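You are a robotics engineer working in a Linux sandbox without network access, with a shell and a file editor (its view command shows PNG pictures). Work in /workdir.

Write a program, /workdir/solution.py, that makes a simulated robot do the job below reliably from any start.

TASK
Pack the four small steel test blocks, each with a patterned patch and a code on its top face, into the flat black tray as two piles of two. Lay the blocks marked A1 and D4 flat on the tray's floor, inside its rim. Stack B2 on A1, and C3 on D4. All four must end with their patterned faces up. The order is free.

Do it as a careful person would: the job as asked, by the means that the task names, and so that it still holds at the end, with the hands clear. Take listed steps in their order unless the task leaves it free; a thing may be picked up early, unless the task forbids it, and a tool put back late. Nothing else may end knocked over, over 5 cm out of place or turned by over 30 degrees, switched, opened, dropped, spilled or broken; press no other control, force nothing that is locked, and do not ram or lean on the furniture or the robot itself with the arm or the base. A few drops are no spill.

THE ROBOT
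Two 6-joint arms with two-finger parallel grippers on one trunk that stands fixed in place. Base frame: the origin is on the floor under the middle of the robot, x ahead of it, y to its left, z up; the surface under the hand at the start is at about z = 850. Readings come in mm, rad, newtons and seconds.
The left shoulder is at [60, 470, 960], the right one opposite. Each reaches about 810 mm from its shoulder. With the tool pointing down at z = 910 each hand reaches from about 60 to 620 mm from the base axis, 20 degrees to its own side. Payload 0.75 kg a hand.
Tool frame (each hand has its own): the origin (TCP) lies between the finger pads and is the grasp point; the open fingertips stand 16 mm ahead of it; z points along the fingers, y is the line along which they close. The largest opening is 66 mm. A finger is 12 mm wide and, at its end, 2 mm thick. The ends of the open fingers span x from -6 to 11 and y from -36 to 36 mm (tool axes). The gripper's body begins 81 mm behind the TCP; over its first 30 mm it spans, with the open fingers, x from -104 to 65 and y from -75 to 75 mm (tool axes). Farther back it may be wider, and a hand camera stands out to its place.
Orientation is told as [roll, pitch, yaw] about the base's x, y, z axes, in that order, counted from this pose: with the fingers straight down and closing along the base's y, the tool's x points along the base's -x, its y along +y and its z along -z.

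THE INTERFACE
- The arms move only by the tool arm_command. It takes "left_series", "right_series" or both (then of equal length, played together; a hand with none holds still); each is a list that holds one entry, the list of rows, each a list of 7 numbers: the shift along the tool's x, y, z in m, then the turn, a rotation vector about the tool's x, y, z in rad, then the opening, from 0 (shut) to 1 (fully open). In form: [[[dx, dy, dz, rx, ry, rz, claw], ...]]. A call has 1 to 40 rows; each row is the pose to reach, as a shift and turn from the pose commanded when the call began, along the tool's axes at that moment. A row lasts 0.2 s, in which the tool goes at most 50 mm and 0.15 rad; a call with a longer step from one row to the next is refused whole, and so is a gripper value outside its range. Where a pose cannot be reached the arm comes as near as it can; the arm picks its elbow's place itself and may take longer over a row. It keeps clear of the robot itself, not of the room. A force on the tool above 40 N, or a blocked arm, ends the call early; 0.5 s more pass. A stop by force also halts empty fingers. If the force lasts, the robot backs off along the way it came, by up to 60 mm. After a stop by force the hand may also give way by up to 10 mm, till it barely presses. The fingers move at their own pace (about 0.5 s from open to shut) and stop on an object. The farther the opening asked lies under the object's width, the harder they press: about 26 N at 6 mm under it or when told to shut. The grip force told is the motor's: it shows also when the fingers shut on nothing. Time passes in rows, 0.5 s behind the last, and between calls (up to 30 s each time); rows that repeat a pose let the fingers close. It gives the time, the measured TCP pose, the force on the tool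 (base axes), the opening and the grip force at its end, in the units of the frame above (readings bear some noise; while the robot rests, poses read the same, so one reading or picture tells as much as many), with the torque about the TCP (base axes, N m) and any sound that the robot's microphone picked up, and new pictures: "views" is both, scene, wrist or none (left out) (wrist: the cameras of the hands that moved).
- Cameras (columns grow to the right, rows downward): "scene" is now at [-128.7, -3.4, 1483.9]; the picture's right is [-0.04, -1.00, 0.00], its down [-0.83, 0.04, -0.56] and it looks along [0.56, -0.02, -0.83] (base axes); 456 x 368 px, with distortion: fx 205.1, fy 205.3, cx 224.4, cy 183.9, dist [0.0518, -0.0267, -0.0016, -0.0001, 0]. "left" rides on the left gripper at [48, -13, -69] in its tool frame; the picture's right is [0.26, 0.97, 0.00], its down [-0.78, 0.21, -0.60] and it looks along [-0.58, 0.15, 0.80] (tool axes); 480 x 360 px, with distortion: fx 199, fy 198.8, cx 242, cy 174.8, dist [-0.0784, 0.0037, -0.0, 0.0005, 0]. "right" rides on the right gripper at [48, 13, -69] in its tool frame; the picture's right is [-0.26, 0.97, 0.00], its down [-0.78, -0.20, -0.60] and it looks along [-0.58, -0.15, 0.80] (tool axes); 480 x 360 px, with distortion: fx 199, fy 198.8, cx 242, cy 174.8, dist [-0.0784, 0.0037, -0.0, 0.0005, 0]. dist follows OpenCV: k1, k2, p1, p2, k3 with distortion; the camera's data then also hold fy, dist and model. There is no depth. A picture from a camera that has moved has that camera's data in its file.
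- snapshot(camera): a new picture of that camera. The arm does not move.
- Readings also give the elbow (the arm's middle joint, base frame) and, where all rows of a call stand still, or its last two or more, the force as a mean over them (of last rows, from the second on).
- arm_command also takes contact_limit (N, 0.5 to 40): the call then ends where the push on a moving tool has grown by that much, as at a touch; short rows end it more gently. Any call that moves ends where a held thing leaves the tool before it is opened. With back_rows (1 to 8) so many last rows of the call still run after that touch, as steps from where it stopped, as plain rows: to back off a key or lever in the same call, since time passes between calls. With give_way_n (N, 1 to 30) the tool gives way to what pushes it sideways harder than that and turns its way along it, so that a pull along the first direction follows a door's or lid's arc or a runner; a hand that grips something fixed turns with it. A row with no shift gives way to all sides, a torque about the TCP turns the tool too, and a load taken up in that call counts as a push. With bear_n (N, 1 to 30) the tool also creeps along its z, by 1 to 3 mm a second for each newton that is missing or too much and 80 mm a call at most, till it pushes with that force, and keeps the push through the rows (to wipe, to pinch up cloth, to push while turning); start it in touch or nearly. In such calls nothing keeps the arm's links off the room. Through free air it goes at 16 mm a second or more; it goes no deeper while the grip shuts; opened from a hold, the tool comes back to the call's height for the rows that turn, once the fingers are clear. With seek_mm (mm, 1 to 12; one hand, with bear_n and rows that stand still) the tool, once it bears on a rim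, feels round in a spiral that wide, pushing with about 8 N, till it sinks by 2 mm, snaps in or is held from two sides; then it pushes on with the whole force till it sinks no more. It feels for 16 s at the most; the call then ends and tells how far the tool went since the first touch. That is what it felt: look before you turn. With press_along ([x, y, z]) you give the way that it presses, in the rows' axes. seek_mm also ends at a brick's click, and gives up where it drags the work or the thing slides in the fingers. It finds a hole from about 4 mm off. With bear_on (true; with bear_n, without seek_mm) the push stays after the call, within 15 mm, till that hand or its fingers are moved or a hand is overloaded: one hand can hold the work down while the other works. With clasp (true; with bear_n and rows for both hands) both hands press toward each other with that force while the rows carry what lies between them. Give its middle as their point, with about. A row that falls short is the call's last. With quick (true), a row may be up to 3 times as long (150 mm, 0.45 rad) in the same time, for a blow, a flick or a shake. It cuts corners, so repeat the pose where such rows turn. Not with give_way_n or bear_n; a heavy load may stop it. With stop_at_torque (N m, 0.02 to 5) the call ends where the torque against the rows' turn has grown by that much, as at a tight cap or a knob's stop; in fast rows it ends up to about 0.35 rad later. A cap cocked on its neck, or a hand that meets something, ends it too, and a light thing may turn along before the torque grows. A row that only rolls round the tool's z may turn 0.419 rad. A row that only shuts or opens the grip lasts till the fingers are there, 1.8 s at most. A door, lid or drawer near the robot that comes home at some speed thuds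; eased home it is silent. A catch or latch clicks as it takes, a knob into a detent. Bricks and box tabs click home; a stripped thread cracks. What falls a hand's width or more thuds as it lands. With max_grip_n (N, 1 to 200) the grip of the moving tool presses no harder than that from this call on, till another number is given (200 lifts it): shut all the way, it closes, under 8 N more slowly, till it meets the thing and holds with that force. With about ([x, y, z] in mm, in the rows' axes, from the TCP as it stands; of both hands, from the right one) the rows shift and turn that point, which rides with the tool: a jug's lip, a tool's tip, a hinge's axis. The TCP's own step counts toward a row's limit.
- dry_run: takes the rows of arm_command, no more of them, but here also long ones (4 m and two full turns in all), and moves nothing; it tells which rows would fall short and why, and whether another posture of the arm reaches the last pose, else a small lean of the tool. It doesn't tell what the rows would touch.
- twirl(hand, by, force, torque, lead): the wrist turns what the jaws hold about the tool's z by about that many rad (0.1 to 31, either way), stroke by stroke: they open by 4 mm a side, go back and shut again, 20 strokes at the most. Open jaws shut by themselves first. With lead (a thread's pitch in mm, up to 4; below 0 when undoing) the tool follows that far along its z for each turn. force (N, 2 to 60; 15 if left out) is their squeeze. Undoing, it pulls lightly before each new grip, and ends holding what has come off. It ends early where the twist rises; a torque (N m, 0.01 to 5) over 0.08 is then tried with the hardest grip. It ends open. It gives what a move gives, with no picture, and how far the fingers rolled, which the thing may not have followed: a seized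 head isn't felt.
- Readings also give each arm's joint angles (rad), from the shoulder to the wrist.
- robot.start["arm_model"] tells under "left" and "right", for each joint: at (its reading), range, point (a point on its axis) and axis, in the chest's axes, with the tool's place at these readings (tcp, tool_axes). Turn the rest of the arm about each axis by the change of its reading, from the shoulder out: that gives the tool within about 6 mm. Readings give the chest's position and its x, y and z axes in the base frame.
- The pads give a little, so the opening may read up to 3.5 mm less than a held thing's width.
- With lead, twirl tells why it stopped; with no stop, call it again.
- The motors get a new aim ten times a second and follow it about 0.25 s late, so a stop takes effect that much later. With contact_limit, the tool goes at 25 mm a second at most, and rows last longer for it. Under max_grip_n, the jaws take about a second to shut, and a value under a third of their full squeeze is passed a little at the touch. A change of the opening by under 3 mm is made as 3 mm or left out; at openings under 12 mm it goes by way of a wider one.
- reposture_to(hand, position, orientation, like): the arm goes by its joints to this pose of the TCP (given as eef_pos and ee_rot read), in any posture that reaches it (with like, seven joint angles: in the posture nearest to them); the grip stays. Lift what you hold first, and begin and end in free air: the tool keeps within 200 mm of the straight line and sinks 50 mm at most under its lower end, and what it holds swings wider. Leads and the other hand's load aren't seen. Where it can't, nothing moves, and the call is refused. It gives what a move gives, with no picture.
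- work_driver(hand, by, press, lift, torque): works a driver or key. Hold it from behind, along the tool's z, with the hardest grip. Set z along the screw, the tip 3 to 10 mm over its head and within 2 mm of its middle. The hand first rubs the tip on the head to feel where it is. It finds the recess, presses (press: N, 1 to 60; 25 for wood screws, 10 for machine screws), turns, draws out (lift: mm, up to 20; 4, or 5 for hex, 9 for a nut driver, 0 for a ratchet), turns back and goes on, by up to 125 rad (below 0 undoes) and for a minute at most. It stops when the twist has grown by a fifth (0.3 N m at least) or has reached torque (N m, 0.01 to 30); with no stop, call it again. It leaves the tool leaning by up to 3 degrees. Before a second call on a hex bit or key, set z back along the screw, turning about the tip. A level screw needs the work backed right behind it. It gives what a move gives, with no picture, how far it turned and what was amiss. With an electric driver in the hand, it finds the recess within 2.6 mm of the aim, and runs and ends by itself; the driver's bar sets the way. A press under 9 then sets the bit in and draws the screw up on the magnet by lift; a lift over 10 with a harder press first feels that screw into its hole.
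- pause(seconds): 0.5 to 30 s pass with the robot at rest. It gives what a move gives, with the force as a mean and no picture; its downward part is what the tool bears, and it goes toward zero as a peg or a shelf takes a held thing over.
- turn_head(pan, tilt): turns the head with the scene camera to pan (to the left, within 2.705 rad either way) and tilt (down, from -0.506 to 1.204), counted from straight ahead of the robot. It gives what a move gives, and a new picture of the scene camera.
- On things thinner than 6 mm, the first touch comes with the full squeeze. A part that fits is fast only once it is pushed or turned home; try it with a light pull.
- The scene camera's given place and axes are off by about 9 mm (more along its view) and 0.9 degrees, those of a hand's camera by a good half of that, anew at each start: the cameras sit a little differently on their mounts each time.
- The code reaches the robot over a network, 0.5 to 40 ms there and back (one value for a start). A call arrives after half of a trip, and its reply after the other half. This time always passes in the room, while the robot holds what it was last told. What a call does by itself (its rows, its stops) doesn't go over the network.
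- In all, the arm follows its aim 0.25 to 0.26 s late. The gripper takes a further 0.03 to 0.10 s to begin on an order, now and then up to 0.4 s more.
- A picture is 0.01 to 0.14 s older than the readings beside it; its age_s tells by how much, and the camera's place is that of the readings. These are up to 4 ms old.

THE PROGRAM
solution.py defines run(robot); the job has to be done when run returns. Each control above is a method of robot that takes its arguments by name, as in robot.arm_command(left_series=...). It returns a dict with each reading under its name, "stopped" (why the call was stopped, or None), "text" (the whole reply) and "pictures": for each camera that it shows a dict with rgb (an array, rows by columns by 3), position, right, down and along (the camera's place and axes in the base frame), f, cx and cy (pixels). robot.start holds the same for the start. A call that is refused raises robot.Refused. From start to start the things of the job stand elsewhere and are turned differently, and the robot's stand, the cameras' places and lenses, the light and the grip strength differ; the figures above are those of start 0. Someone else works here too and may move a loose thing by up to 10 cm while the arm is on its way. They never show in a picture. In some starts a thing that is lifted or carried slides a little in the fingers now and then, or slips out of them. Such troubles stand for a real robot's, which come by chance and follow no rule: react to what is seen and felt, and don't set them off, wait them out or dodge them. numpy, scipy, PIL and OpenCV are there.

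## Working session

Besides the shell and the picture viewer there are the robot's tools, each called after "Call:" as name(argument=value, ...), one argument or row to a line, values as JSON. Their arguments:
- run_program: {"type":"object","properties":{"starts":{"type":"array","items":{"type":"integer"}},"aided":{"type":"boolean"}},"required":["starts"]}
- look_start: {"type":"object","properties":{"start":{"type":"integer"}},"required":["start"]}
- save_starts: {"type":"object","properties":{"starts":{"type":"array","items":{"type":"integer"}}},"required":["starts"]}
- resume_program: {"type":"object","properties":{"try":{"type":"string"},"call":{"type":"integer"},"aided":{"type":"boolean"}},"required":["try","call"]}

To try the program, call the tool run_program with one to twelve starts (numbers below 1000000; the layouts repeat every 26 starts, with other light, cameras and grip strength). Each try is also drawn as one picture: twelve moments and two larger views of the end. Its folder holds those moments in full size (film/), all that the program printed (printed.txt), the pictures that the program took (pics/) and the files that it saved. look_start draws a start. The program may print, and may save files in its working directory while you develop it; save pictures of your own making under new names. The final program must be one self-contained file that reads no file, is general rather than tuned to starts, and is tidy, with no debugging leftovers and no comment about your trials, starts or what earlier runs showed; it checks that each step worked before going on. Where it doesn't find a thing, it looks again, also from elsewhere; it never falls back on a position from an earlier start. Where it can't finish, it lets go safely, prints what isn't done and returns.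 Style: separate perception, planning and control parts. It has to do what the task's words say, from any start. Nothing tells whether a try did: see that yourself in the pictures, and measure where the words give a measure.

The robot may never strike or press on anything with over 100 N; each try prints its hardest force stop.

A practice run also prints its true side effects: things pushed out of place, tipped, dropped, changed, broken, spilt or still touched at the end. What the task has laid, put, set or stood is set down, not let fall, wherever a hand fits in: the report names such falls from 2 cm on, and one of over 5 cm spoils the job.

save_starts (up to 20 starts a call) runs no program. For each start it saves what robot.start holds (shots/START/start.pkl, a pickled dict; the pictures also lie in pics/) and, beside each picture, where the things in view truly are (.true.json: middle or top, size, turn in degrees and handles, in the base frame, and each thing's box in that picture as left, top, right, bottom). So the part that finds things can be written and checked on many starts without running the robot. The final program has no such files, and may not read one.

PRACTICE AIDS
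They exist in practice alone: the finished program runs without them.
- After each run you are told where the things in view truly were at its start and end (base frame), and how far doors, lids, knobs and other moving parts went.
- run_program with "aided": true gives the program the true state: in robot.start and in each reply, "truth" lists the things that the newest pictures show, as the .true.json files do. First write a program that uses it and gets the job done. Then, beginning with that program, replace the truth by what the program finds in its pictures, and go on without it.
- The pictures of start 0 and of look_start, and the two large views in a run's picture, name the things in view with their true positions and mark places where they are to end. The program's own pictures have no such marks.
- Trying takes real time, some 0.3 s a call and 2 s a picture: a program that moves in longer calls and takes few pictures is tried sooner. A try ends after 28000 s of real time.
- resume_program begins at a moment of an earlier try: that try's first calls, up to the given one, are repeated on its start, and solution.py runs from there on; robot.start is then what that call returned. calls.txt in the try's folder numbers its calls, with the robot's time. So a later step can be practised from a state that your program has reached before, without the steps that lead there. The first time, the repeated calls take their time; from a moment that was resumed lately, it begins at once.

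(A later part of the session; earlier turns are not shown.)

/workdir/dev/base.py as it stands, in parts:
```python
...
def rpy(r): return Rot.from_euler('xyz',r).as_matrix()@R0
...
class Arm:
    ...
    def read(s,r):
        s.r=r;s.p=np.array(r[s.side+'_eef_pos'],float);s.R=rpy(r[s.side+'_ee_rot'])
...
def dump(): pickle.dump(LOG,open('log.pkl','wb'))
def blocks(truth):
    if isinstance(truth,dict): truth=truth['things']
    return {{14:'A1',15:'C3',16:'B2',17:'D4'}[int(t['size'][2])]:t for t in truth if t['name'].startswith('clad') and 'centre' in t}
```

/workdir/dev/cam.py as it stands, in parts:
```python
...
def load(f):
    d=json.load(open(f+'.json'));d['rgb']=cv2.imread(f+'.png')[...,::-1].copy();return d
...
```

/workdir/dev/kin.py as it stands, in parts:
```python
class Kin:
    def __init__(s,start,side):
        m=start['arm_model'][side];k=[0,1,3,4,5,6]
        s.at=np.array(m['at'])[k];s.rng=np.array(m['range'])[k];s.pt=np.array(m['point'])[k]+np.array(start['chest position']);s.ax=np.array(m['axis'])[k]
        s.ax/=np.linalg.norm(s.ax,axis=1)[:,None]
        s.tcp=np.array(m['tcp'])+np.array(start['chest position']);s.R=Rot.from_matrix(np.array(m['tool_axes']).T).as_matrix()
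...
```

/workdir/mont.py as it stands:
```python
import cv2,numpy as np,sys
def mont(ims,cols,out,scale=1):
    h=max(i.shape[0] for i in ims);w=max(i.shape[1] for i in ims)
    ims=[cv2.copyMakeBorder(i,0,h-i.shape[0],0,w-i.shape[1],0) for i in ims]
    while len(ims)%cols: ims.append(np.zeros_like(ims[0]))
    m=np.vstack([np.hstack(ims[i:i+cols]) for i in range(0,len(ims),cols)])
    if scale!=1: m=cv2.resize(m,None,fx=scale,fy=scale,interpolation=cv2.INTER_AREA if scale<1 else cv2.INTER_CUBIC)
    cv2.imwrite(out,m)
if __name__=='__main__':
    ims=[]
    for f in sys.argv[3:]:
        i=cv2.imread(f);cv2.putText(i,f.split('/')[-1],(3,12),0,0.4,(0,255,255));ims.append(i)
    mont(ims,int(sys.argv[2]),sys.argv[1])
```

```bash
cd /workdir; mkdir -p src; cat > src/00_head.py <<'E'
"""Packs four coded steel blocks into a tray: A1 and D4 on its floor, B2 on A1, C3 on D4.

Lengths are in mm, angles in rad. The file has three parts: perception, planning and control.
"""
from dataclasses import dataclass

import cv2
import numpy as np
from scipy.spatial.transform import Rotation

TABLE_Z = 850.0
UP = np.array([0.0, 0.0, 1.0])

BLOCK_HALF = np.array([35.0, 20.0])
THICKNESS = {"A1": 14.0, "B2": 16.0, "C3": 15.0, "D4": 17.0}
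USUAL_THICKNESS = 15.5
TRAY_HALF = np.array([90.0, 50.0])
TRAY_HEIGHT = 14.0
TRAY_FLOOR = 3.0
FULL_OPENING = 66.0


def unit(v):
    return v / np.linalg.norm(v, axis=-1, keepdims=True)


def turn(vector):
    """Rotation matrix of a rotation vector."""
    return cv2.Rodrigues(np.asarray(vector, float))[0]


def turn_vector(matrix):
    return Rotation.from_matrix(matrix).as_rotvec()


def turn_between(a, b):
    """The smallest rotation that takes the unit vector a to b."""
    axis = np.cross(a, b)
    size = np.linalg.norm(axis)
    return turn(axis / max(size, 1e-9) * np.arctan2(size, a @ b))


def wrap(angle, period=2 * np.pi):
    return (angle + period / 2) % period - period / 2


@dataclass
class Pose:
    """A frame: the columns of R are its axes, p is its origin."""
    R: np.ndarray
    p: np.ndarray

    @staticmethod
    def flat(x, y, z, yaw):
        return Pose(turn(UP * yaw), np.array([x, y, z], float))

    def __matmul__(self, other):
        return Pose(self.R @ other.R, self.R @ other.p + self.p)

    def __call__(self, points):
        return np.asarray(points, float) @ self.R.T + self.p

    def inv(self):
        return Pose(self.R.T, -self.R.T @ self.p)

    def shifted(self, shift):
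        return Pose(self.R, self.p + shift)

    def nudged(self, step):
        """Shifted by step[:3] and turned about its origin by step[3:], both in the parent frame."""
        return Pose(turn(step[3:]) @ self.R, self.p + step[:3])

    def step_to(self, other):
        return np.r_[other.p - self.p, turn_vector(other.R @ self.R.T)]

    @property
    def yaw(self):
        return np.arctan2(self.R[1, 0], self.R[0, 0])

    @property
    def tilt(self):
        return np.arccos(np.clip(self.R[2, 2], -1, 1))


E
cat > dev/p1.py <<'E'
class View:
    """A picture, the pose of its camera and the pixels that nothing of the hand covers."""

    def __init__(self, picture, pose=None):
        self.lens = picture
        self.gray = picture["rgb"].astype(np.float32).mean(axis=2)
        self.smooth = cv2.GaussianBlur(self.gray, (0, 0), 0.7)
        self.pose = pose or camera_pose(picture)
        self.free = np.ones(self.gray.shape, np.uint8)

    def pixels(self, points):
        """Projects points of the base frame; those that the lens cannot show get far outside."""
        local = (points - self.pose.p) @ self.pose.R
        depth = np.maximum(local[..., 2], 1e-3)
        x, y = local[..., 0] / depth, local[..., 1] / depth
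        k1, k2, p1, p2, k3 = self.lens.get("dist", np.zeros(5))
        r2 = np.minimum(x * x + y * y, 3.0)
        gain = 1 + r2 * (k1 + r2 * (k2 + r2 * k3))
        x, y = np.clip(x, -20, 20), np.clip(y, -20, 20)
        u = x * gain + 2 * p1 * x * y + p2 * (r2 + 2 * x * x)
        v = y * gain + 2 * p2 * x * y + p1 * (r2 + 2 * y * y)
        focal = np.array([self.lens["f"], self.lens.get("fy", self.lens["f"])])
        return np.stack([u, v], -1) * focal + [self.lens["cx"], self.lens["cy"]]

    def sample(self, pixels):
        """Grey values at these pixels, and which of them are in free view."""
        grid = pixels.reshape(len(pixels), -1, 2).astype(np.float32)
        values = cv2.remap(self.smooth, grid, None, cv2.INTER_LINEAR, borderMode=cv2.BORDER_REPLICATE)
        seen = cv2.remap(self.free, grid, None, cv2.INTER_NEAREST)
        return values.reshape(pixels.shape[:-1]), seen.reshape(pixels.shape[:-1]) > 0

    def plane(self, frame, xs, ys):
        """The picture as laid on the frame's x-y plane: rows follow ys, columns xs."""
        x, y = np.meshgrid(xs, ys)
        return self.sample(self.pixels(frame(np.stack([x, y, 0 * x], -1))))

    def cover(self, points, margin=3):
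        """Marks the convex hull of these points as hidden."""
        hull = cv2.convexHull(np.round(self.pixels(points)).astype(np.int32))
        cv2.fillConvexPoly(self.free, hull, 0)
        cv2.polylines(self.free, [hull], True, 0, 2 * margin + 1)


def camera_pose(picture):
    axes = np.array([picture["right"], picture["down"], picture["along"]], float).T
    return Pose(Rotation.from_matrix(axes).as_matrix(), np.array(picture["position"], float))


@dataclass
class Outline:
    """Short pieces of straight edges; `bright` points to the brighter side of each."""
    middle: np.ndarray
    half: np.ndarray
    bright: np.ndarray
    side: np.ndarray

    @staticmethod
    def of(edges, piece=7.0):
        """From edges given as (start, end, direction to the brighter side)."""
        parts = []
        for side, (start, end, bright) in enumerate(edges):
            start, end = np.array(start, float), np.array(end, float)
            count = max(1, round(np.linalg.norm(end - start) / piece))
            step = (end - start) / count
            parts += [(start + step * (k + 0.5), step / 2, bright, side) for k in range(count)]
        return Outline(*(np.array(column) for column in zip(*parts)))


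def rectangle(x0, x1, y0, y1, outward, gap):
    """Edges of a rectangle, `gap` short of its corners; brighter outside if outward is 1, inside if -1."""
    edges = [((x, y0 + gap, 0), (x, y1 - gap, 0), (s * outward, 0, 0)) for x, s in ((x0, -1), (x1, 1))]
    return edges + [((x0 + gap, y, 0), (x1 - gap, y, 0), (0, s * outward, 0)) for y, s in ((y0, -1), (y1, 1))]


# A block's frame lies in the middle of its top face, with x toward the code.
PATCH = (-27.0, 14.5, -15.0, 15.0)
BLOCK_OUTLINE = Outline.of(rectangle(-35, 35, -20, 20, -1, 1.5) + rectangle(*PATCH, 1, 1.5))
# The tray's frame lies on the table under its middle.
TRAY_OUTLINE = Outline.of(rectangle(-90, 90, -50, 50, 1, 11), piece=12.0)


def tray_silhouette(view, pose):
    """The tray's outline is its rim's top where the wall faces away from the camera, else its foot."""
    eye = pose.inv()(view.pose.p)
    away = ((eye - TRAY_OUTLINE.middle) * TRAY_OUTLINE.bright).sum(1) < 0
    lifted = TRAY_OUTLINE.middle + np.where(away, TRAY_HEIGHT - 1, 1)[:, None] * UP
    return Outline(lifted, TRAY_OUTLINE.half, TRAY_OUTLINE.bright, TRAY_OUTLINE.side)


def find_edges(view, outline, pose, reach):
    """For each piece the best edge within `reach` pixels: its pixel, normal, contrast and whether it is in view."""
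    middle = view.pixels(pose(outline.middle))
    spots = outline.middle[:, None] + np.linspace(-0.8, 0.8, 5)[:, None] * outline.half[:, None]
    along = view.pixels(pose(spots))
    tangent = unit(along[:, -1] - along[:, 0] + 1e-9)
    normal = np.stack([tangent[:, 1], -tangent[:, 0]], 1)
    normal *= np.sign(((view.pixels(pose(outline.middle + outline.bright)) - middle) * normal).sum(1))[:, None]
    offsets = np.arange(-reach - 1.5, reach + 1.51, 0.5)
    values, seen = view.sample(along[:, :, None] + offsets[:, None] * normal[:, None, None])
    profile, seen = values.mean(1), seen.all(1)
    rise = np.where(seen[:, 4:] & seen[:, :-4], profile[:, 4:] - profile[:, :-4], np.nan)
    before, peak, after = rise[:, :-2], rise[:, 1:-1], rise[:, 2:]
    offsets = offsets[3:-3]
    merit = np.sqrt(np.where((peak >= before) & (peak > after) & (peak > 0), peak, 0))
    rows, best = np.arange(len(merit)), (merit * np.exp(-0.5 * (offsets / reach) ** 2)).argmax(1)
    found = merit[rows, best] > 0
    a, b, c = (np.where(found, part[rows, best], fill) for part, fill in ((before, 0), (peak, 1), (after, 0)))
    shift = offsets[best] + 0.25 * (a - c) / (a - 2 * b + c)
    in_view = np.isfinite(peak[:, len(offsets) // 2])
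    return middle + shift[:, None] * normal, normal, np.where(found, b, 0), in_view


@dataclass
class Fit:
    pose: Pose
    covariance: np.ndarray
    in_view: np.ndarray
    matched: np.ndarray
    error: np.ndarray


def fit_outline(view, outline_at, pose, prior, reaches):
    """Moves a pose till its outline lies on the picture's edges; prior(pose) gives further residuals."""
    probes = np.diag([0.05] * 3 + [0.001] * 3)
    for reach in reaches:
        outline = outline_at(pose)
        target, normal, contrast, in_view = find_edges(view, outline, pose, reach)
        trust = contrast ** 2 / (contrast ** 2 + 6.0 ** 2)
        noise = max(0.4, reach / 4)

        def residuals(at):
            return np.r_[((view.pixels(at(outline.middle)) - target) * normal).sum(1) / noise, prior(at)]

        for _ in range(4):
            r = residuals(pose)
            slope = np.array([(residuals(pose.nudged(d)) - r) / d.max() for d in probes]).T
            weight = np.ones(len(r))
            weight[:len(trust)] = trust / (1 + (r[:len(trust)] / 1.5) ** 2)
            stiffness = slope.T @ (slope * weight[:, None]) + np.diag([1e-3] * 3 + [1.0] * 3)
            pose = pose.nudged(-np.linalg.solve(stiffness, slope.T @ (weight * r)))
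    error = residuals(pose)[:len(trust)] * noise
    return Fit(pose, np.linalg.inv(stiffness), in_view, (contrast > 3) & (np.abs(error) < 1.0), error)


def lying_prior(view, height, tilt_doubt, height_doubt):
    """Residuals of a thing that lies level at this height, as far as the camera's pose is known."""
    def prior(pose):
        normal = pose.R[:, 2]
        drop = normal @ (view.pose.p - pose.p) - (view.pose.p[2] - height)
        return np.r_[normal[:2] / tilt_doubt, drop / height_doubt]
    return prior


def match_outline(view, outline, height, bounds, cell, period, count):
    """Searches a level plane for an outline; gives the best (score, pose), each at another place."""
    xs, ys = np.arange(bounds[0], bounds[1], cell), np.arange(bounds[2], bounds[3], cell)
    image, seen = view.plane(Pose.flat(0, 0, height, 0), xs, ys)
    image = np.log(cv2.GaussianBlur(image, (0, 0), 0.7) + 15)
    seen = cv2.erode(seen.astype(np.uint8), np.ones((3, 3), np.uint8))
    gx, gy = (cv2.Sobel(image, cv2.CV_32F, *order, scale=1 / 8) for order in ((1, 0), (0, 1)))
    gain = seen / (np.hypot(gx, gy) + 0.025)
    gx, gy = gx * gain, gy * gain
    points = (outline.middle[:, None] + np.linspace(-0.8, 0.8, 5)[:, None] * outline.half[:, None]).reshape(-1, 3)
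    bright = np.repeat(outline.bright, 5, axis=0)
    radius = int(np.linalg.norm(points, axis=1).max() * 1.15 / cell) + 3
    best, choice, trials = np.full(image.shape, -1.0, np.float32), np.zeros(image.shape, int), []
    for scale in (0.9, 1.0, 1.1):
        for yaw in np.arange(0, period - 0.01, np.radians(7.5)):
            spin = turn(UP * yaw)
            column, row = np.round(points @ spin.T * scale / cell).astype(int).T[:2] + radius
            score = 0
            for gradient, part in zip((gx, gy), (bright @ spin.T).T):
                kernel = np.zeros((2 * radius + 1,) * 2, np.float32)
                np.add.at(kernel, (row, column), part / len(points))
                score = score + cv2.filter2D(gradient, -1, kernel, borderType=cv2.BORDER_CONSTANT)
            choice[score > best] = len(trials)
            best = np.maximum(best, score)
            trials.append((scale, yaw))
    found = []
    for _ in range(count):
        row, column = np.unravel_index(best.argmax(), best.shape)
        scale, yaw = trials[choice[row, column]]
        place = view.pose.p + (np.array([xs[column], ys[row], height]) - view.pose.p) / scale
        found.append((float(best[row, column]), Pose.flat(*place, yaw)))
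        cv2.circle(best, (int(column), int(row)), radius // 2, -1.0, -1)
    return found
E
cat > dev/t4.py <<'E'
import sys,glob,pickle,time;sys.path.insert(0,'dev');sys.path.insert(0,'.')
exec(open('src/00_head.py').read());exec(open('dev/p1.py').read())
from base import rpy,blocks
from mont import mont
np.set_printoptions(precision=1,suppress=True,linewidth=170)
def fingers(w,s):
    return np.array([[8.3,s*w/2,17],[-2.3,s*w/2,17],[-17,s*(w/2+4),-52],[26,s*(w/2+19),-50],[10,s*(w/2+50),-50],[28,s*(w/2+35),-45]])
out=[];ims=[]
for f in sorted(glob.glob('runs/004*/log.pkl')):
    for tag,side,p,R,r in pickle.load(open(f,'rb')):
        if tag not in('tray','A1','B2','C3','D4'): continue
        v=View(r['pictures'][side]);tool=Pose(rpy(r[side+'_ee_rot']),np.array(r[side+'_eef_pos']))
        for s in(1,-1): v.cover(tool(fingers(66,s)),12)
        t0=time.time()
        if tag=='tray':
            T=[t for t in r['truth'] if t['name']=='nozzle tray' and 'centre' in t][0];c=T['centre'];h=850
            sc,P=match_outline(v,TRAY_OUTLINE,860,(c[0]-200,c[0]+200,c[1]-200,c[1]+200),4.,np.pi,1)[0];P=P.shifted(-10*UP)
            F=fit_outline(v,lambda q:tray_silhouette(v,q),P,lying_prior(v,850,.1,15),(12,8,5,3,2,2));O=tray_silhouette(v,F.pose)
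        else:
            T=blocks(r['truth'])[tag];c=T['centre'];h=850+THICKNESS[tag]
            sc,P=match_outline(v,BLOCK_OUTLINE,h,(c[0]-90,c[0]+90,c[1]-90,c[1]+90),2.,2*np.pi,1)[0]
            F=fit_outline(v,lambda q:BLOCK_OUTLINE,P,lying_prior(v,h,.1,15),(6,4,3,2,2));O=BLOCK_OUTLINE
        truth=Pose.flat(c[0],c[1],h,np.radians(T['yaw']))
        if tag=='tray' and abs(wrap(truth.yaw-F.pose.yaw))>1.6: truth=Pose.flat(c[0],c[1],h,np.radians(T['yaw'])+np.pi)
        E=truth@F.pose.inv(); e=turn_vector(E.R)
        az=np.arctan2(tool.p[1]-(470 if side=='left' else -470),tool.p[0]-60)
        print(f[9:16],side[0],tag,'%.2f'%sc,F.matched.sum(),F.in_view.sum(),'rot(rad,tan,z)',np.degrees(turn(UP*-az)@e),'+-',np.degrees(np.sqrt(np.diag(F.covariance)[3:5])),'dp',turn(UP*-az)@(E(tool.p)-tool.p),'q',np.array(r[side+'_joint angles'])[[1,3,4,5,6]])
        out.append((f,tag,side,r,F.pose,truth,F.covariance))
        im=r['pictures'][side]['rgb'][...,::-1].copy();im[v.free==0]//=2;im[v.free==0,0]+=60
        for u,m in zip(v.pixels(F.pose(O.middle)),F.matched): cv2.circle(im,tuple(np.round(u).astype(int)),1,(0,255,0) if m else (0,0,255),-1)
        ims.append(im[:240,60:420])
pickle.dump([(a,b,c,d,(e.R,e.p),(g.R,g.p),h) for a,b,c,d,e,g,h in out],open('dev/obs.pkl','wb'))
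mont(ims[::4],4,'view/a.png')
E
time python3 dev/t4.py | head -48
```

```text
start18 l tray 0.57 23 23 rot(rad,tan,z) [ 2.1 -0.5 -0.2] +- [0.9 0.6] dp [-4.5  5.5 -3.7] q [ 0.5  1.2 -0.2  1.   0.4]
start18 l tray 0.52 22 22 rot(rad,tan,z) [1.4 0.2 0.2] +- [0.7 0.9] dp [ 6.4  7.8 -7.3] q [ 0.8  0.7  0.3  1.5 -1.1]
start18 l tray 0.49 19 20 rot(rad,tan,z) [2.4 0.5 0.3] +- [0.8 0.6] dp [ 5.5  5.4 -7.8] q [ 0.7  0.9  0.4  1.4 -1.1]
start18 l A1 0.70 42 42 rot(rad,tan,z) [  -1.4   -5.  -179.6] +- [1.1 1.1] dp [-9.5 -5.6  1.5] q [ 0.4  1.4  0.   1.3 -1.3]
start18 l A1 0.78 37 46 rot(rad,tan,z) [  1.8   3.5 179.2] +- [0.4 0.7] dp [ 4.2 -2.6  0.9] q [ 0.2  1.9 -0.6  0.8  1.1]
start18 l B2 0.83 50 50 rot(rad,tan,z) [   0.5   -4.4 -179.1] +- [1.5 0.9] dp [ 8.2 -0.1  1.6] q [ 0.7  0.9 -0.   1.5  0.5]
start18 l B2 0.86 42 50 rot(rad,tan,z) [  -0.6   -0.5 -179.7] +- [0.8 0.3] dp [ 5.6 -4.  -0.3] q [ 0.5  1.4 -0.   0.9  0.1]
start18 l D4 0.58 38 41 rot(rad,tan,z) [ 1.8 -0.3  0.3] +- [0.6 0.8] dp [ 6.9  7.  -1.4] q [ 0.8  0.9 -0.3  0.9  0.5]
start18 l D4 0.45 30 38 rot(rad,tan,z) [2.9 0.7 0.8] +- [1.2 0.6] dp [12.3  9.1 -3.5] q [ 0.8  0.8  0.3  1.  -0.6]
start18 r tray 0.53 22 23 rot(rad,tan,z) [-3.5 -0.7  2.1] +- [1.2 1.3] dp [-4.7 -3.3 -4.2] q [ 0.6  1.2  0.4  1.  -0.8]
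start18 r tray 0.54 23 23 rot(rad,tan,z) [-4.2 -0.4  2.3] +- [1.  1.1] dp [-4.1  0.  -5.2] q [ 0.6  1.2  0.5  0.9 -0.8]
start18 r tray 0.54 22 22 rot(rad,tan,z) [-4.5 -1.   2.8] +- [0.7 0.6] dp [-1.8  5.9  1.6] q [ 0.5  1.3 -0.1  0.8  0.2]
start18 r C3 0.65 37 43 rot(rad,tan,z) [  -1.6    6.6 -178.1] +- [0.7 0.4] dp [ 5.9 -6.2  4.9] q [ 0.9  0.7  0.   0.9 -0.1]
start18 r D4 0.60 42 42 rot(rad,tan,z) [  -4.9    6.  -176.8] +- [1.6 1.2] dp [-8.7  8.8  7.5] q [ 0.3  1.6  0.   1.3 -1. ]
start18 r D4 0.80 43 50 rot(rad,tan,z) [  -1.6    6.8 -175.4] +- [0.4 0.4] dp [ 1.4 -9.5  7.6] q [ 0.   2.1 -0.6  0.5  0.9]
start2/ l A1 0.82 50 50 rot(rad,tan,z) [   0.2   -2.3 -176.3] +- [0.8 1.6] dp [ 14.2 -14.   16.5] q [ 0.6  1.2  0.   1.4 -1. ]
start2/ l A1 0.80 50 50 rot(rad,tan,z) [   1.    -0.3 -177. ] +- [1.1 0.8] dp [12.3 -2.3 16.3] q [ 0.5  1.2 -0.   1.3  0.2]
start2/ r tray 0.63 25 26 rot(rad,tan,z) [-1.7  2.1 -2.1] +- [1.9 1. ] dp [-9.4 -8.9  4. ] q [0.6 1.1 0.  1.5 1.2]
start2/ r tray 0.60 23 25 rot(rad,tan,z) [-3.   4.1 -1.3] +- [1.9 0.7] dp [-0.9 -6.6  2.8] q [ 0.4  1.3  0.2  1.2 -0.7]
start2/ r tray 0.62 23 25 rot(rad,tan,z) [-0.   1.3 -2. ] +- [1.1 0.8] dp [ -6.3 -15.8   1.9] q [0.6 1.  0.  1.6 0.1]
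start2/ r A1 0.77 39 50 rot(rad,tan,z) [ -1.6  -1.3 177.5] +- [0.5 0.7] dp [18.7 15.5 -0.2] q [ 0.7  1.  -0.1  0.9  0.2]
start2/ r A1 0.78 41 47 rot(rad,tan,z) [  0.2  -1.1 177.2] +- [0.6 0.5] dp [15.5 17.6  1.6] q [ 0.8  0.9 -0.4  1.   0.7]
start2/ r B2 0.68 40 41 rot(rad,tan,z) [ -0.   -1.  177.5] +- [0.8 0.5] dp [10.3  1.8  2.9] q [ 0.8  0.8 -0.4  1.1  0.8]
start2/ r B2 0.78 43 49 rot(rad,tan,z) [  0.2   0.4 177.6] +- [0.6 0.5] dp [7.8 6.9 0.8] q [ 0.8  0.8 -0.2  1.   0.5]
start2/ r D4 0.63 39 46 rot(rad,tan,z) [ -4.3  -0.2 177.9] +- [1.1 0.9] dp [-2.2  3.4  7.1] q [ 0.4  1.5  0.   1.3 -0.6]
start2/ r D4 0.73 39 46 rot(rad,tan,z) [ -1.2  -3.3 176.6] +- [0.4 0.5] dp [2.8 9.5 1.9] q [ 0.1  2.  -0.5  0.5  0.8]
start20 l tray 0.52 22 22 rot(rad,tan,z) [-0.5 -2.   1.4] +- [0.9 0.6] dp [-11.   2.   6.] q [ 0.7  1.   0.2  1.  -0.4]
start20 l tray 0.55 23 23 rot(rad,tan,z) [-0.2 -2.5  1.5] +- [1.1 0.6] dp [-10.9  -1.7   7.7] q [ 0.8  0.7  0.   1.3 -0.1]
start20 l tray 0.53 21 21 rot(rad,tan,z) [-0.7 -1.7  1.7] +- [0.6 2.1] dp [-8.1  6.7  4.7] q [ 0.8  0.7  0.4  1.2 -0.8]
start20 l A1 0.77 48 50 rot(rad,tan,z) [  -4.3    1.5 -178.9] +- [1.  0.9] dp [ 0.2 -1.6 12.1] q [ 0.4  1.5  0.   1.2 -0.8]
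start20 l A1 0.84 44 50 rot(rad,tan,z) [  -3.     1.2 -179.3] +- [0.8 0.5] dp [12.  -1.7  9.7] q [ 0.1  1.9  0.1  0.8 -0.3]
start20 l B2 0.76 41 50 rot(rad,tan,z) [  -2.7   -0.8 -178.9] +- [0.4 0.9] dp [15.  -3.7  8.2] q [ 0.8  0.8  0.2  1.  -0.4]
start20 l B2 0.79 44 50 rot(rad,tan,z) [  3.8  -0.8 179.7] +- [0.4 0.5] dp [15.5  5.5  8. ] q [ 0.8  0.9 -0.2  0.9  0.4]
start20 r tray 0.66 27 28 rot(rad,tan,z) [0.4 0.1 1. ] +- [1.2 1. ] dp [-0.6 -5.5  7.6] q [0.7 0.9 0.  1.6 1.1]
start20 r tray 0.58 24 26 rot(rad,tan,z) [0.5 0.8 1.3] +- [1.9 1.5] dp [ 2.3 -1.3  6.8] q [ 0.6  1.1  0.1  1.3 -0.5]
start20 r tray 0.60 26 27 rot(rad,tan,z) [0.  0.7 1.2] +- [0.9 0.8] dp [ 3.5 -0.8  6.7] q [ 0.7  0.8 -0.   1.6 -0.1]
start20 r C3 0.80 44 50 rot(rad,tan,z) [   0.9    0.4 -178.9] +- [0.4 0.6] dp [ 9.8 -4.5 10.1] q [ 0.8  0.8  0.4  1.1 -0.7]
start20 r C3 0.82 42 48 rot(rad,tan,z) [  -1.3   -0.2 -178.9] +- [0.4 0.8] dp [ 3.7  2.2 10.1] q [ 0.9  0.7 -0.1  1.1  0.3]
start20 r D4 0.70 43 50 rot(rad,tan,z) [   1.7   -1.2 -178.5] +- [1.2 0.8] dp [-7.   1.7 11.3] q [ 0.4  1.4  0.   1.3 -1.2]
start20 r D4 0.79 45 48 rot(rad,tan,z) [   1.     0.7 -178.5] +- [0.8 1.1] dp [-1.3  4.6 11.8] q [ 0.4  1.4 -0.   1.3  0.8]
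start3/ l A1 0.75 50 50 rot(rad,tan,z) [  -3.     0.  -177.7] +- [1.1 1.5] dp [ 2.1 -3.9  3.7] q [ 0.7  1.  -0.   1.5 -1.1]
start3/ l A1 0.83 41 50 rot(rad,tan,z) [  -1.9   -0.8 -178.3] +- [0.4 0.7] dp [ 4.7  7.8 -0. ] q [ 0.6  1.1 -0.5  1.4  1.6]
start3/ l B2 0.83 44 50 rot(rad,tan,z) [  -2.1    1.7 -179. ] +- [0.6 0.3] dp [12.7  1.7  3.5] q [ 0.8  0.9 -0.3  0.9  0.4]
start3/ l B2 0.79 41 50 rot(rad,tan,z) [  -2.5    2.  -178.9] +- [0.7 0.3] dp [7.5 0.7 3.2] q [ 0.8  0.9 -0.1  0.9  0.1]
start3/ r tray 0.55 24 24 rot(rad,tan,z) [-1.7 -2.6  2.4] +- [2.  0.6] dp [-0.9 -0.3 -2.5] q [ 0.2  1.7 -0.   1.3  1.3]
start3/ r tray 0.57 27 27 rot(rad,tan,z) [-2.3 -1.5  2.1] +- [0.5 0.7] dp [ 7.   2.2 -3.2] q [ 0.2  1.6  0.   1.3 -0.7]
start3/ r tray 0.64 29 30 rot(rad,tan,z) [-2.3 -2.   2.1] +- [0.5 0.9] dp [ 6.   3.5 -3.2] q [ 0.2  1.6 -0.   1.3 -0.9]
start3/ r A1 0.81 48 48 rot(rad,tan,z) [  -2.9    2.1 -177.7] +- [0.7 1.2] dp [-2.2  6.1  0.2] q [ 0.6  1.1 -0.   1.4  0.6]Exception ignored on flushing sys.stdout:
BrokenPipeError: [Errno 32] Broken pipe

real	2m5.738s
user	2m5.092s
sys	0m0.716s
```

View /workdir/view/a.png

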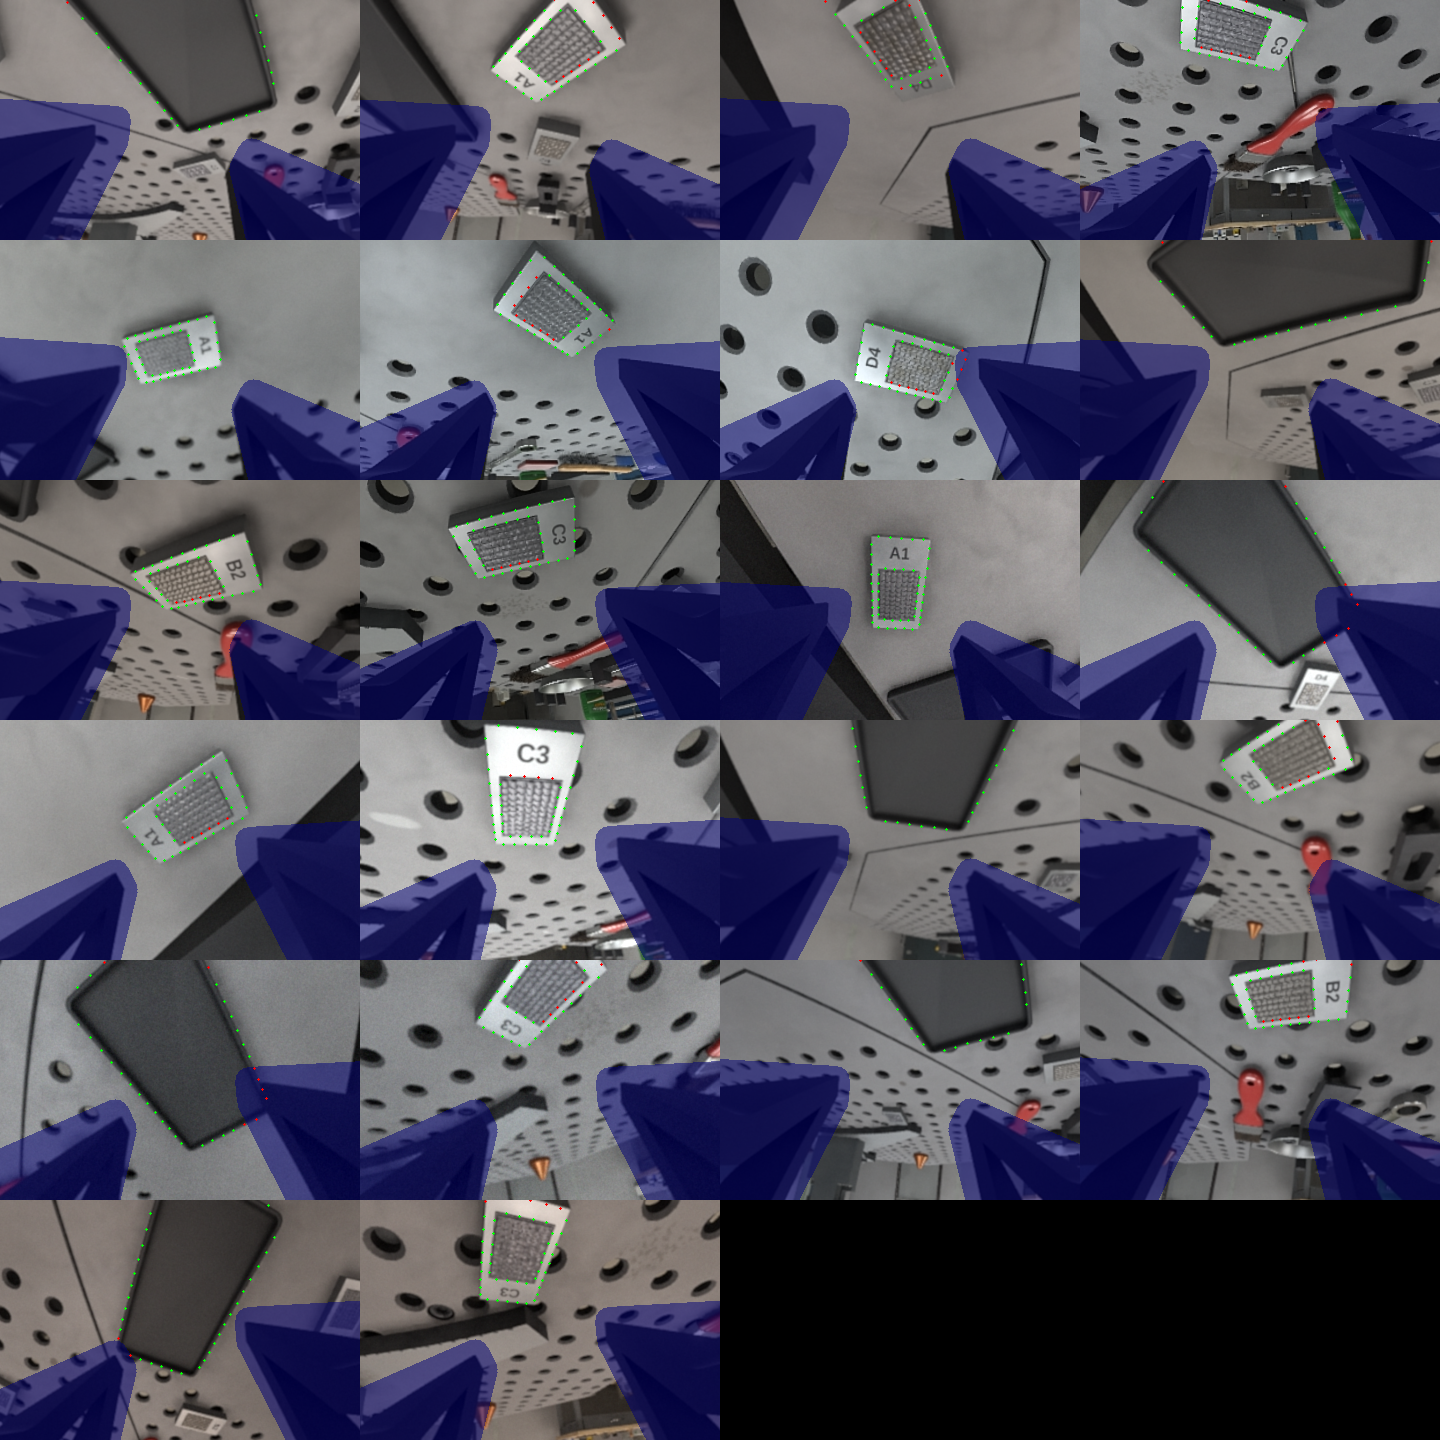

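```bash
cd /workdir; cat > dev/t5.py <<'E'
import sys,glob,pickle,time;sys.path.insert(0,'dev');sys.path.insert(0,'.')
exec(open('src/00_head.py').read());exec(open('dev/p1.py').read())
from base import rpy,blocks
from mont import mont
np.set_printoptions(precision=2,suppress=True,linewidth=170)
def fing(g,w):
    xa,xb,z,xc,yc,xd,yd,y0=g;E=[]
    for s in(1,-1):
        y=w/2+y0
        A=np.array([xa,s*y,z]);B=np.array([xb,s*y,z]);C=np.array([xc,s*(y+yc),-30]);D=np.array([xd,s*(y+yd),-22])
        for P,Q,b,n in((A,D,(1,0,0.3),8),(A,B,(0,-s,0),2),(B,C,(0,-s,0),8)):
            if n==2 and w<50 and s==NEAR[0]: continue
            for k in range(n):
                f=(0.06+0.94*(k+.5)/n) if n>2 else (0.35,0.65)[k]
                E.append((P+(Q-P)*f,(Q-P)*0.4/n*(1 if n>2 else .6),b,0))
    return Outline(*(np.array(c) for c in zip(*E)))
NEAR=[1]
groups={}
def add(key,r,side):
    tool=Pose(rpy(r[side+'_ee_rot']),np.array(r[side+'_eef_pos']))
    v=View(r['pictures'][side]);m=tool.inv()@v.pose
    groups.setdefault(key,[]).append((v,m,r[side+'_width'],1 if side=='right' else -1))
for s in range(26):
    st=pickle.load(open(f'shots/{s}/start.pkl','rb'))
    for side in('left','right'): add((s,side),st,side)
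for f in sorted(glob.glob('runs/004*/log.pkl')):
    s=int(f.split('start')[1].split('/')[0])
    for tag,side,p,R,r in pickle.load(open(f,'rb')):
        if tag=='open' and r[side+'_width']>30: add((s,side),r,side)
g=np.array([8.3,-2.1,17,-11,2,18,10.6,0.4]);keys=list(groups)
X0=pickle.load(open('dev/fing.pkl','rb'))[1];X=np.array([X0[2*s+(side=='right')] for s,side in keys]);X[:,3:]=0
sig=np.array([4.5,4.5,4.5,.008,.008,.008]);I=Pose(np.eye(3),np.zeros(3))
def setcam(o,x,m0): o[0].pose=m0.nudged(x);NEAR[0]=o[3]
for it,reach in enumerate([8,6,4,3,3,2,2,2]):
    N=8+6*len(keys);H=np.zeros((N,N));b=np.zeros(N);errs=[]
    for i,k in enumerate(keys):
        m0=groups[k][0][1]
        for o in groups[k]:
            setcam(o,X[i],m0);q,n,c,iv=find_edges(o[0],fing(g,o[2]),I,reach)
            def res(v):
                setcam(o,v[8:],m0);return ((o[0].pixels(fing(v[:8],o[2]).middle)-q)*n).sum(1)
            v=np.r_[g,X[i]];r=res(v);d=np.r_[np.ones(11)*.01,np.ones(3)*1e-4]
            J=np.array([(res(v+e)-r)/e.max() for e in np.diag(d)]).T
            ns=max(.3,reach/4);w=(c>10)/(1+(r/ns/1.5)**2)/ns**2;idx=np.r_[np.arange(8),8+6*i+np.arange(6)]
            H[np.ix_(idx,idx)]+=J.T@(J*w[:,None]);b[idx]+=J.T@(w*r);errs.append(r[c>10])
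        idx=8+6*i+np.arange(6);H[idx,idx]+=1/sig**2;b[idx]+=X[i]/sig**2
    Hi=np.linalg.inv(H);d=-Hi@b;g+=d[:8];X+=d[8:].reshape(-1,6)
    print(reach,g,np.median(np.abs(np.concatenate(errs))).round(3),X[:,:3].std(0),np.degrees(X[:,3:].std(0)),X[::2,:3].mean(0),X[1::2,:3].mean(0))
print('sd g',np.sqrt(np.diag(Hi))[:8]);print('sd x',np.sqrt(np.diag(Hi))[8:14])
pickle.dump({k:(groups[k][0][1].nudged(x).R,groups[k][0][1].nudged(x).p) for k,x in zip(keys,X)},open('dev/mounts.pkl','wb'))
E
time python3 dev/t5.py
```

```text
8 [  8.92  -1.45  15.66 -16.43   3.97  16.22  16.92   0.02] 1.647 [4.68 3.44 4.88] [0.13 0.09 0.2 ] [0.43 1.1  0.2 ] [-0.43  0.52 -0.2 ]
6 [  8.68  -1.79  16.18 -17.61   4.16  15.9   17.8    0.23] 0.241 [4.81 3.48 5.14] [0.18 0.13 0.26] [0.43 0.93 0.18] [-0.43  0.63 -0.18]
4 [  8.6   -1.89  16.36 -17.73   4.14  15.93  17.65   0.3 ] 0.121 [4.85 3.49 5.2 ] [0.21 0.19 0.29] [0.42 0.84 0.18] [-0.42  0.64 -0.18]
3 [  8.58  -1.91  16.41 -17.77   4.14  15.94  17.61   0.32] 0.101 [4.86 3.49 5.22] [0.24 0.24 0.31] [0.41 0.78 0.18] [-0.41  0.64 -0.18]
3 [  8.57  -1.91  16.41 -17.76   4.13  15.94  17.59   0.32] 0.093 [4.86 3.48 5.23] [0.24 0.24 0.31] [0.41 0.78 0.18] [-0.41  0.64 -0.18]
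2 [  8.59  -1.89  16.38 -17.81   4.17  15.94  17.64   0.31] 0.093 [4.88 3.49 5.23] [0.27 0.28 0.33] [0.4  0.7  0.19] [-0.4   0.65 -0.19]
2 [  8.59  -1.89  16.38 -17.81   4.17  15.94  17.62   0.31] 0.087 [4.88 3.49 5.24] [0.28 0.28 0.33] [0.4  0.7  0.19] [-0.4   0.64 -0.19]
2 [  8.59  -1.89  16.38 -17.81   4.17  15.94  17.62   0.31] 0.087 [4.87 3.49 5.24] [0.28 0.28 0.33] [0.4  0.69 0.19] [-0.4   0.64 -0.19]
sd g [0.64 0.64 0.65 0.67 0.11 0.64 0.39 0.06]
sd x [0.68 0.5  0.7  0.   0.   0.  ]
real	0m7.709s
user	0m7.297s
sys	0m1.394s
```

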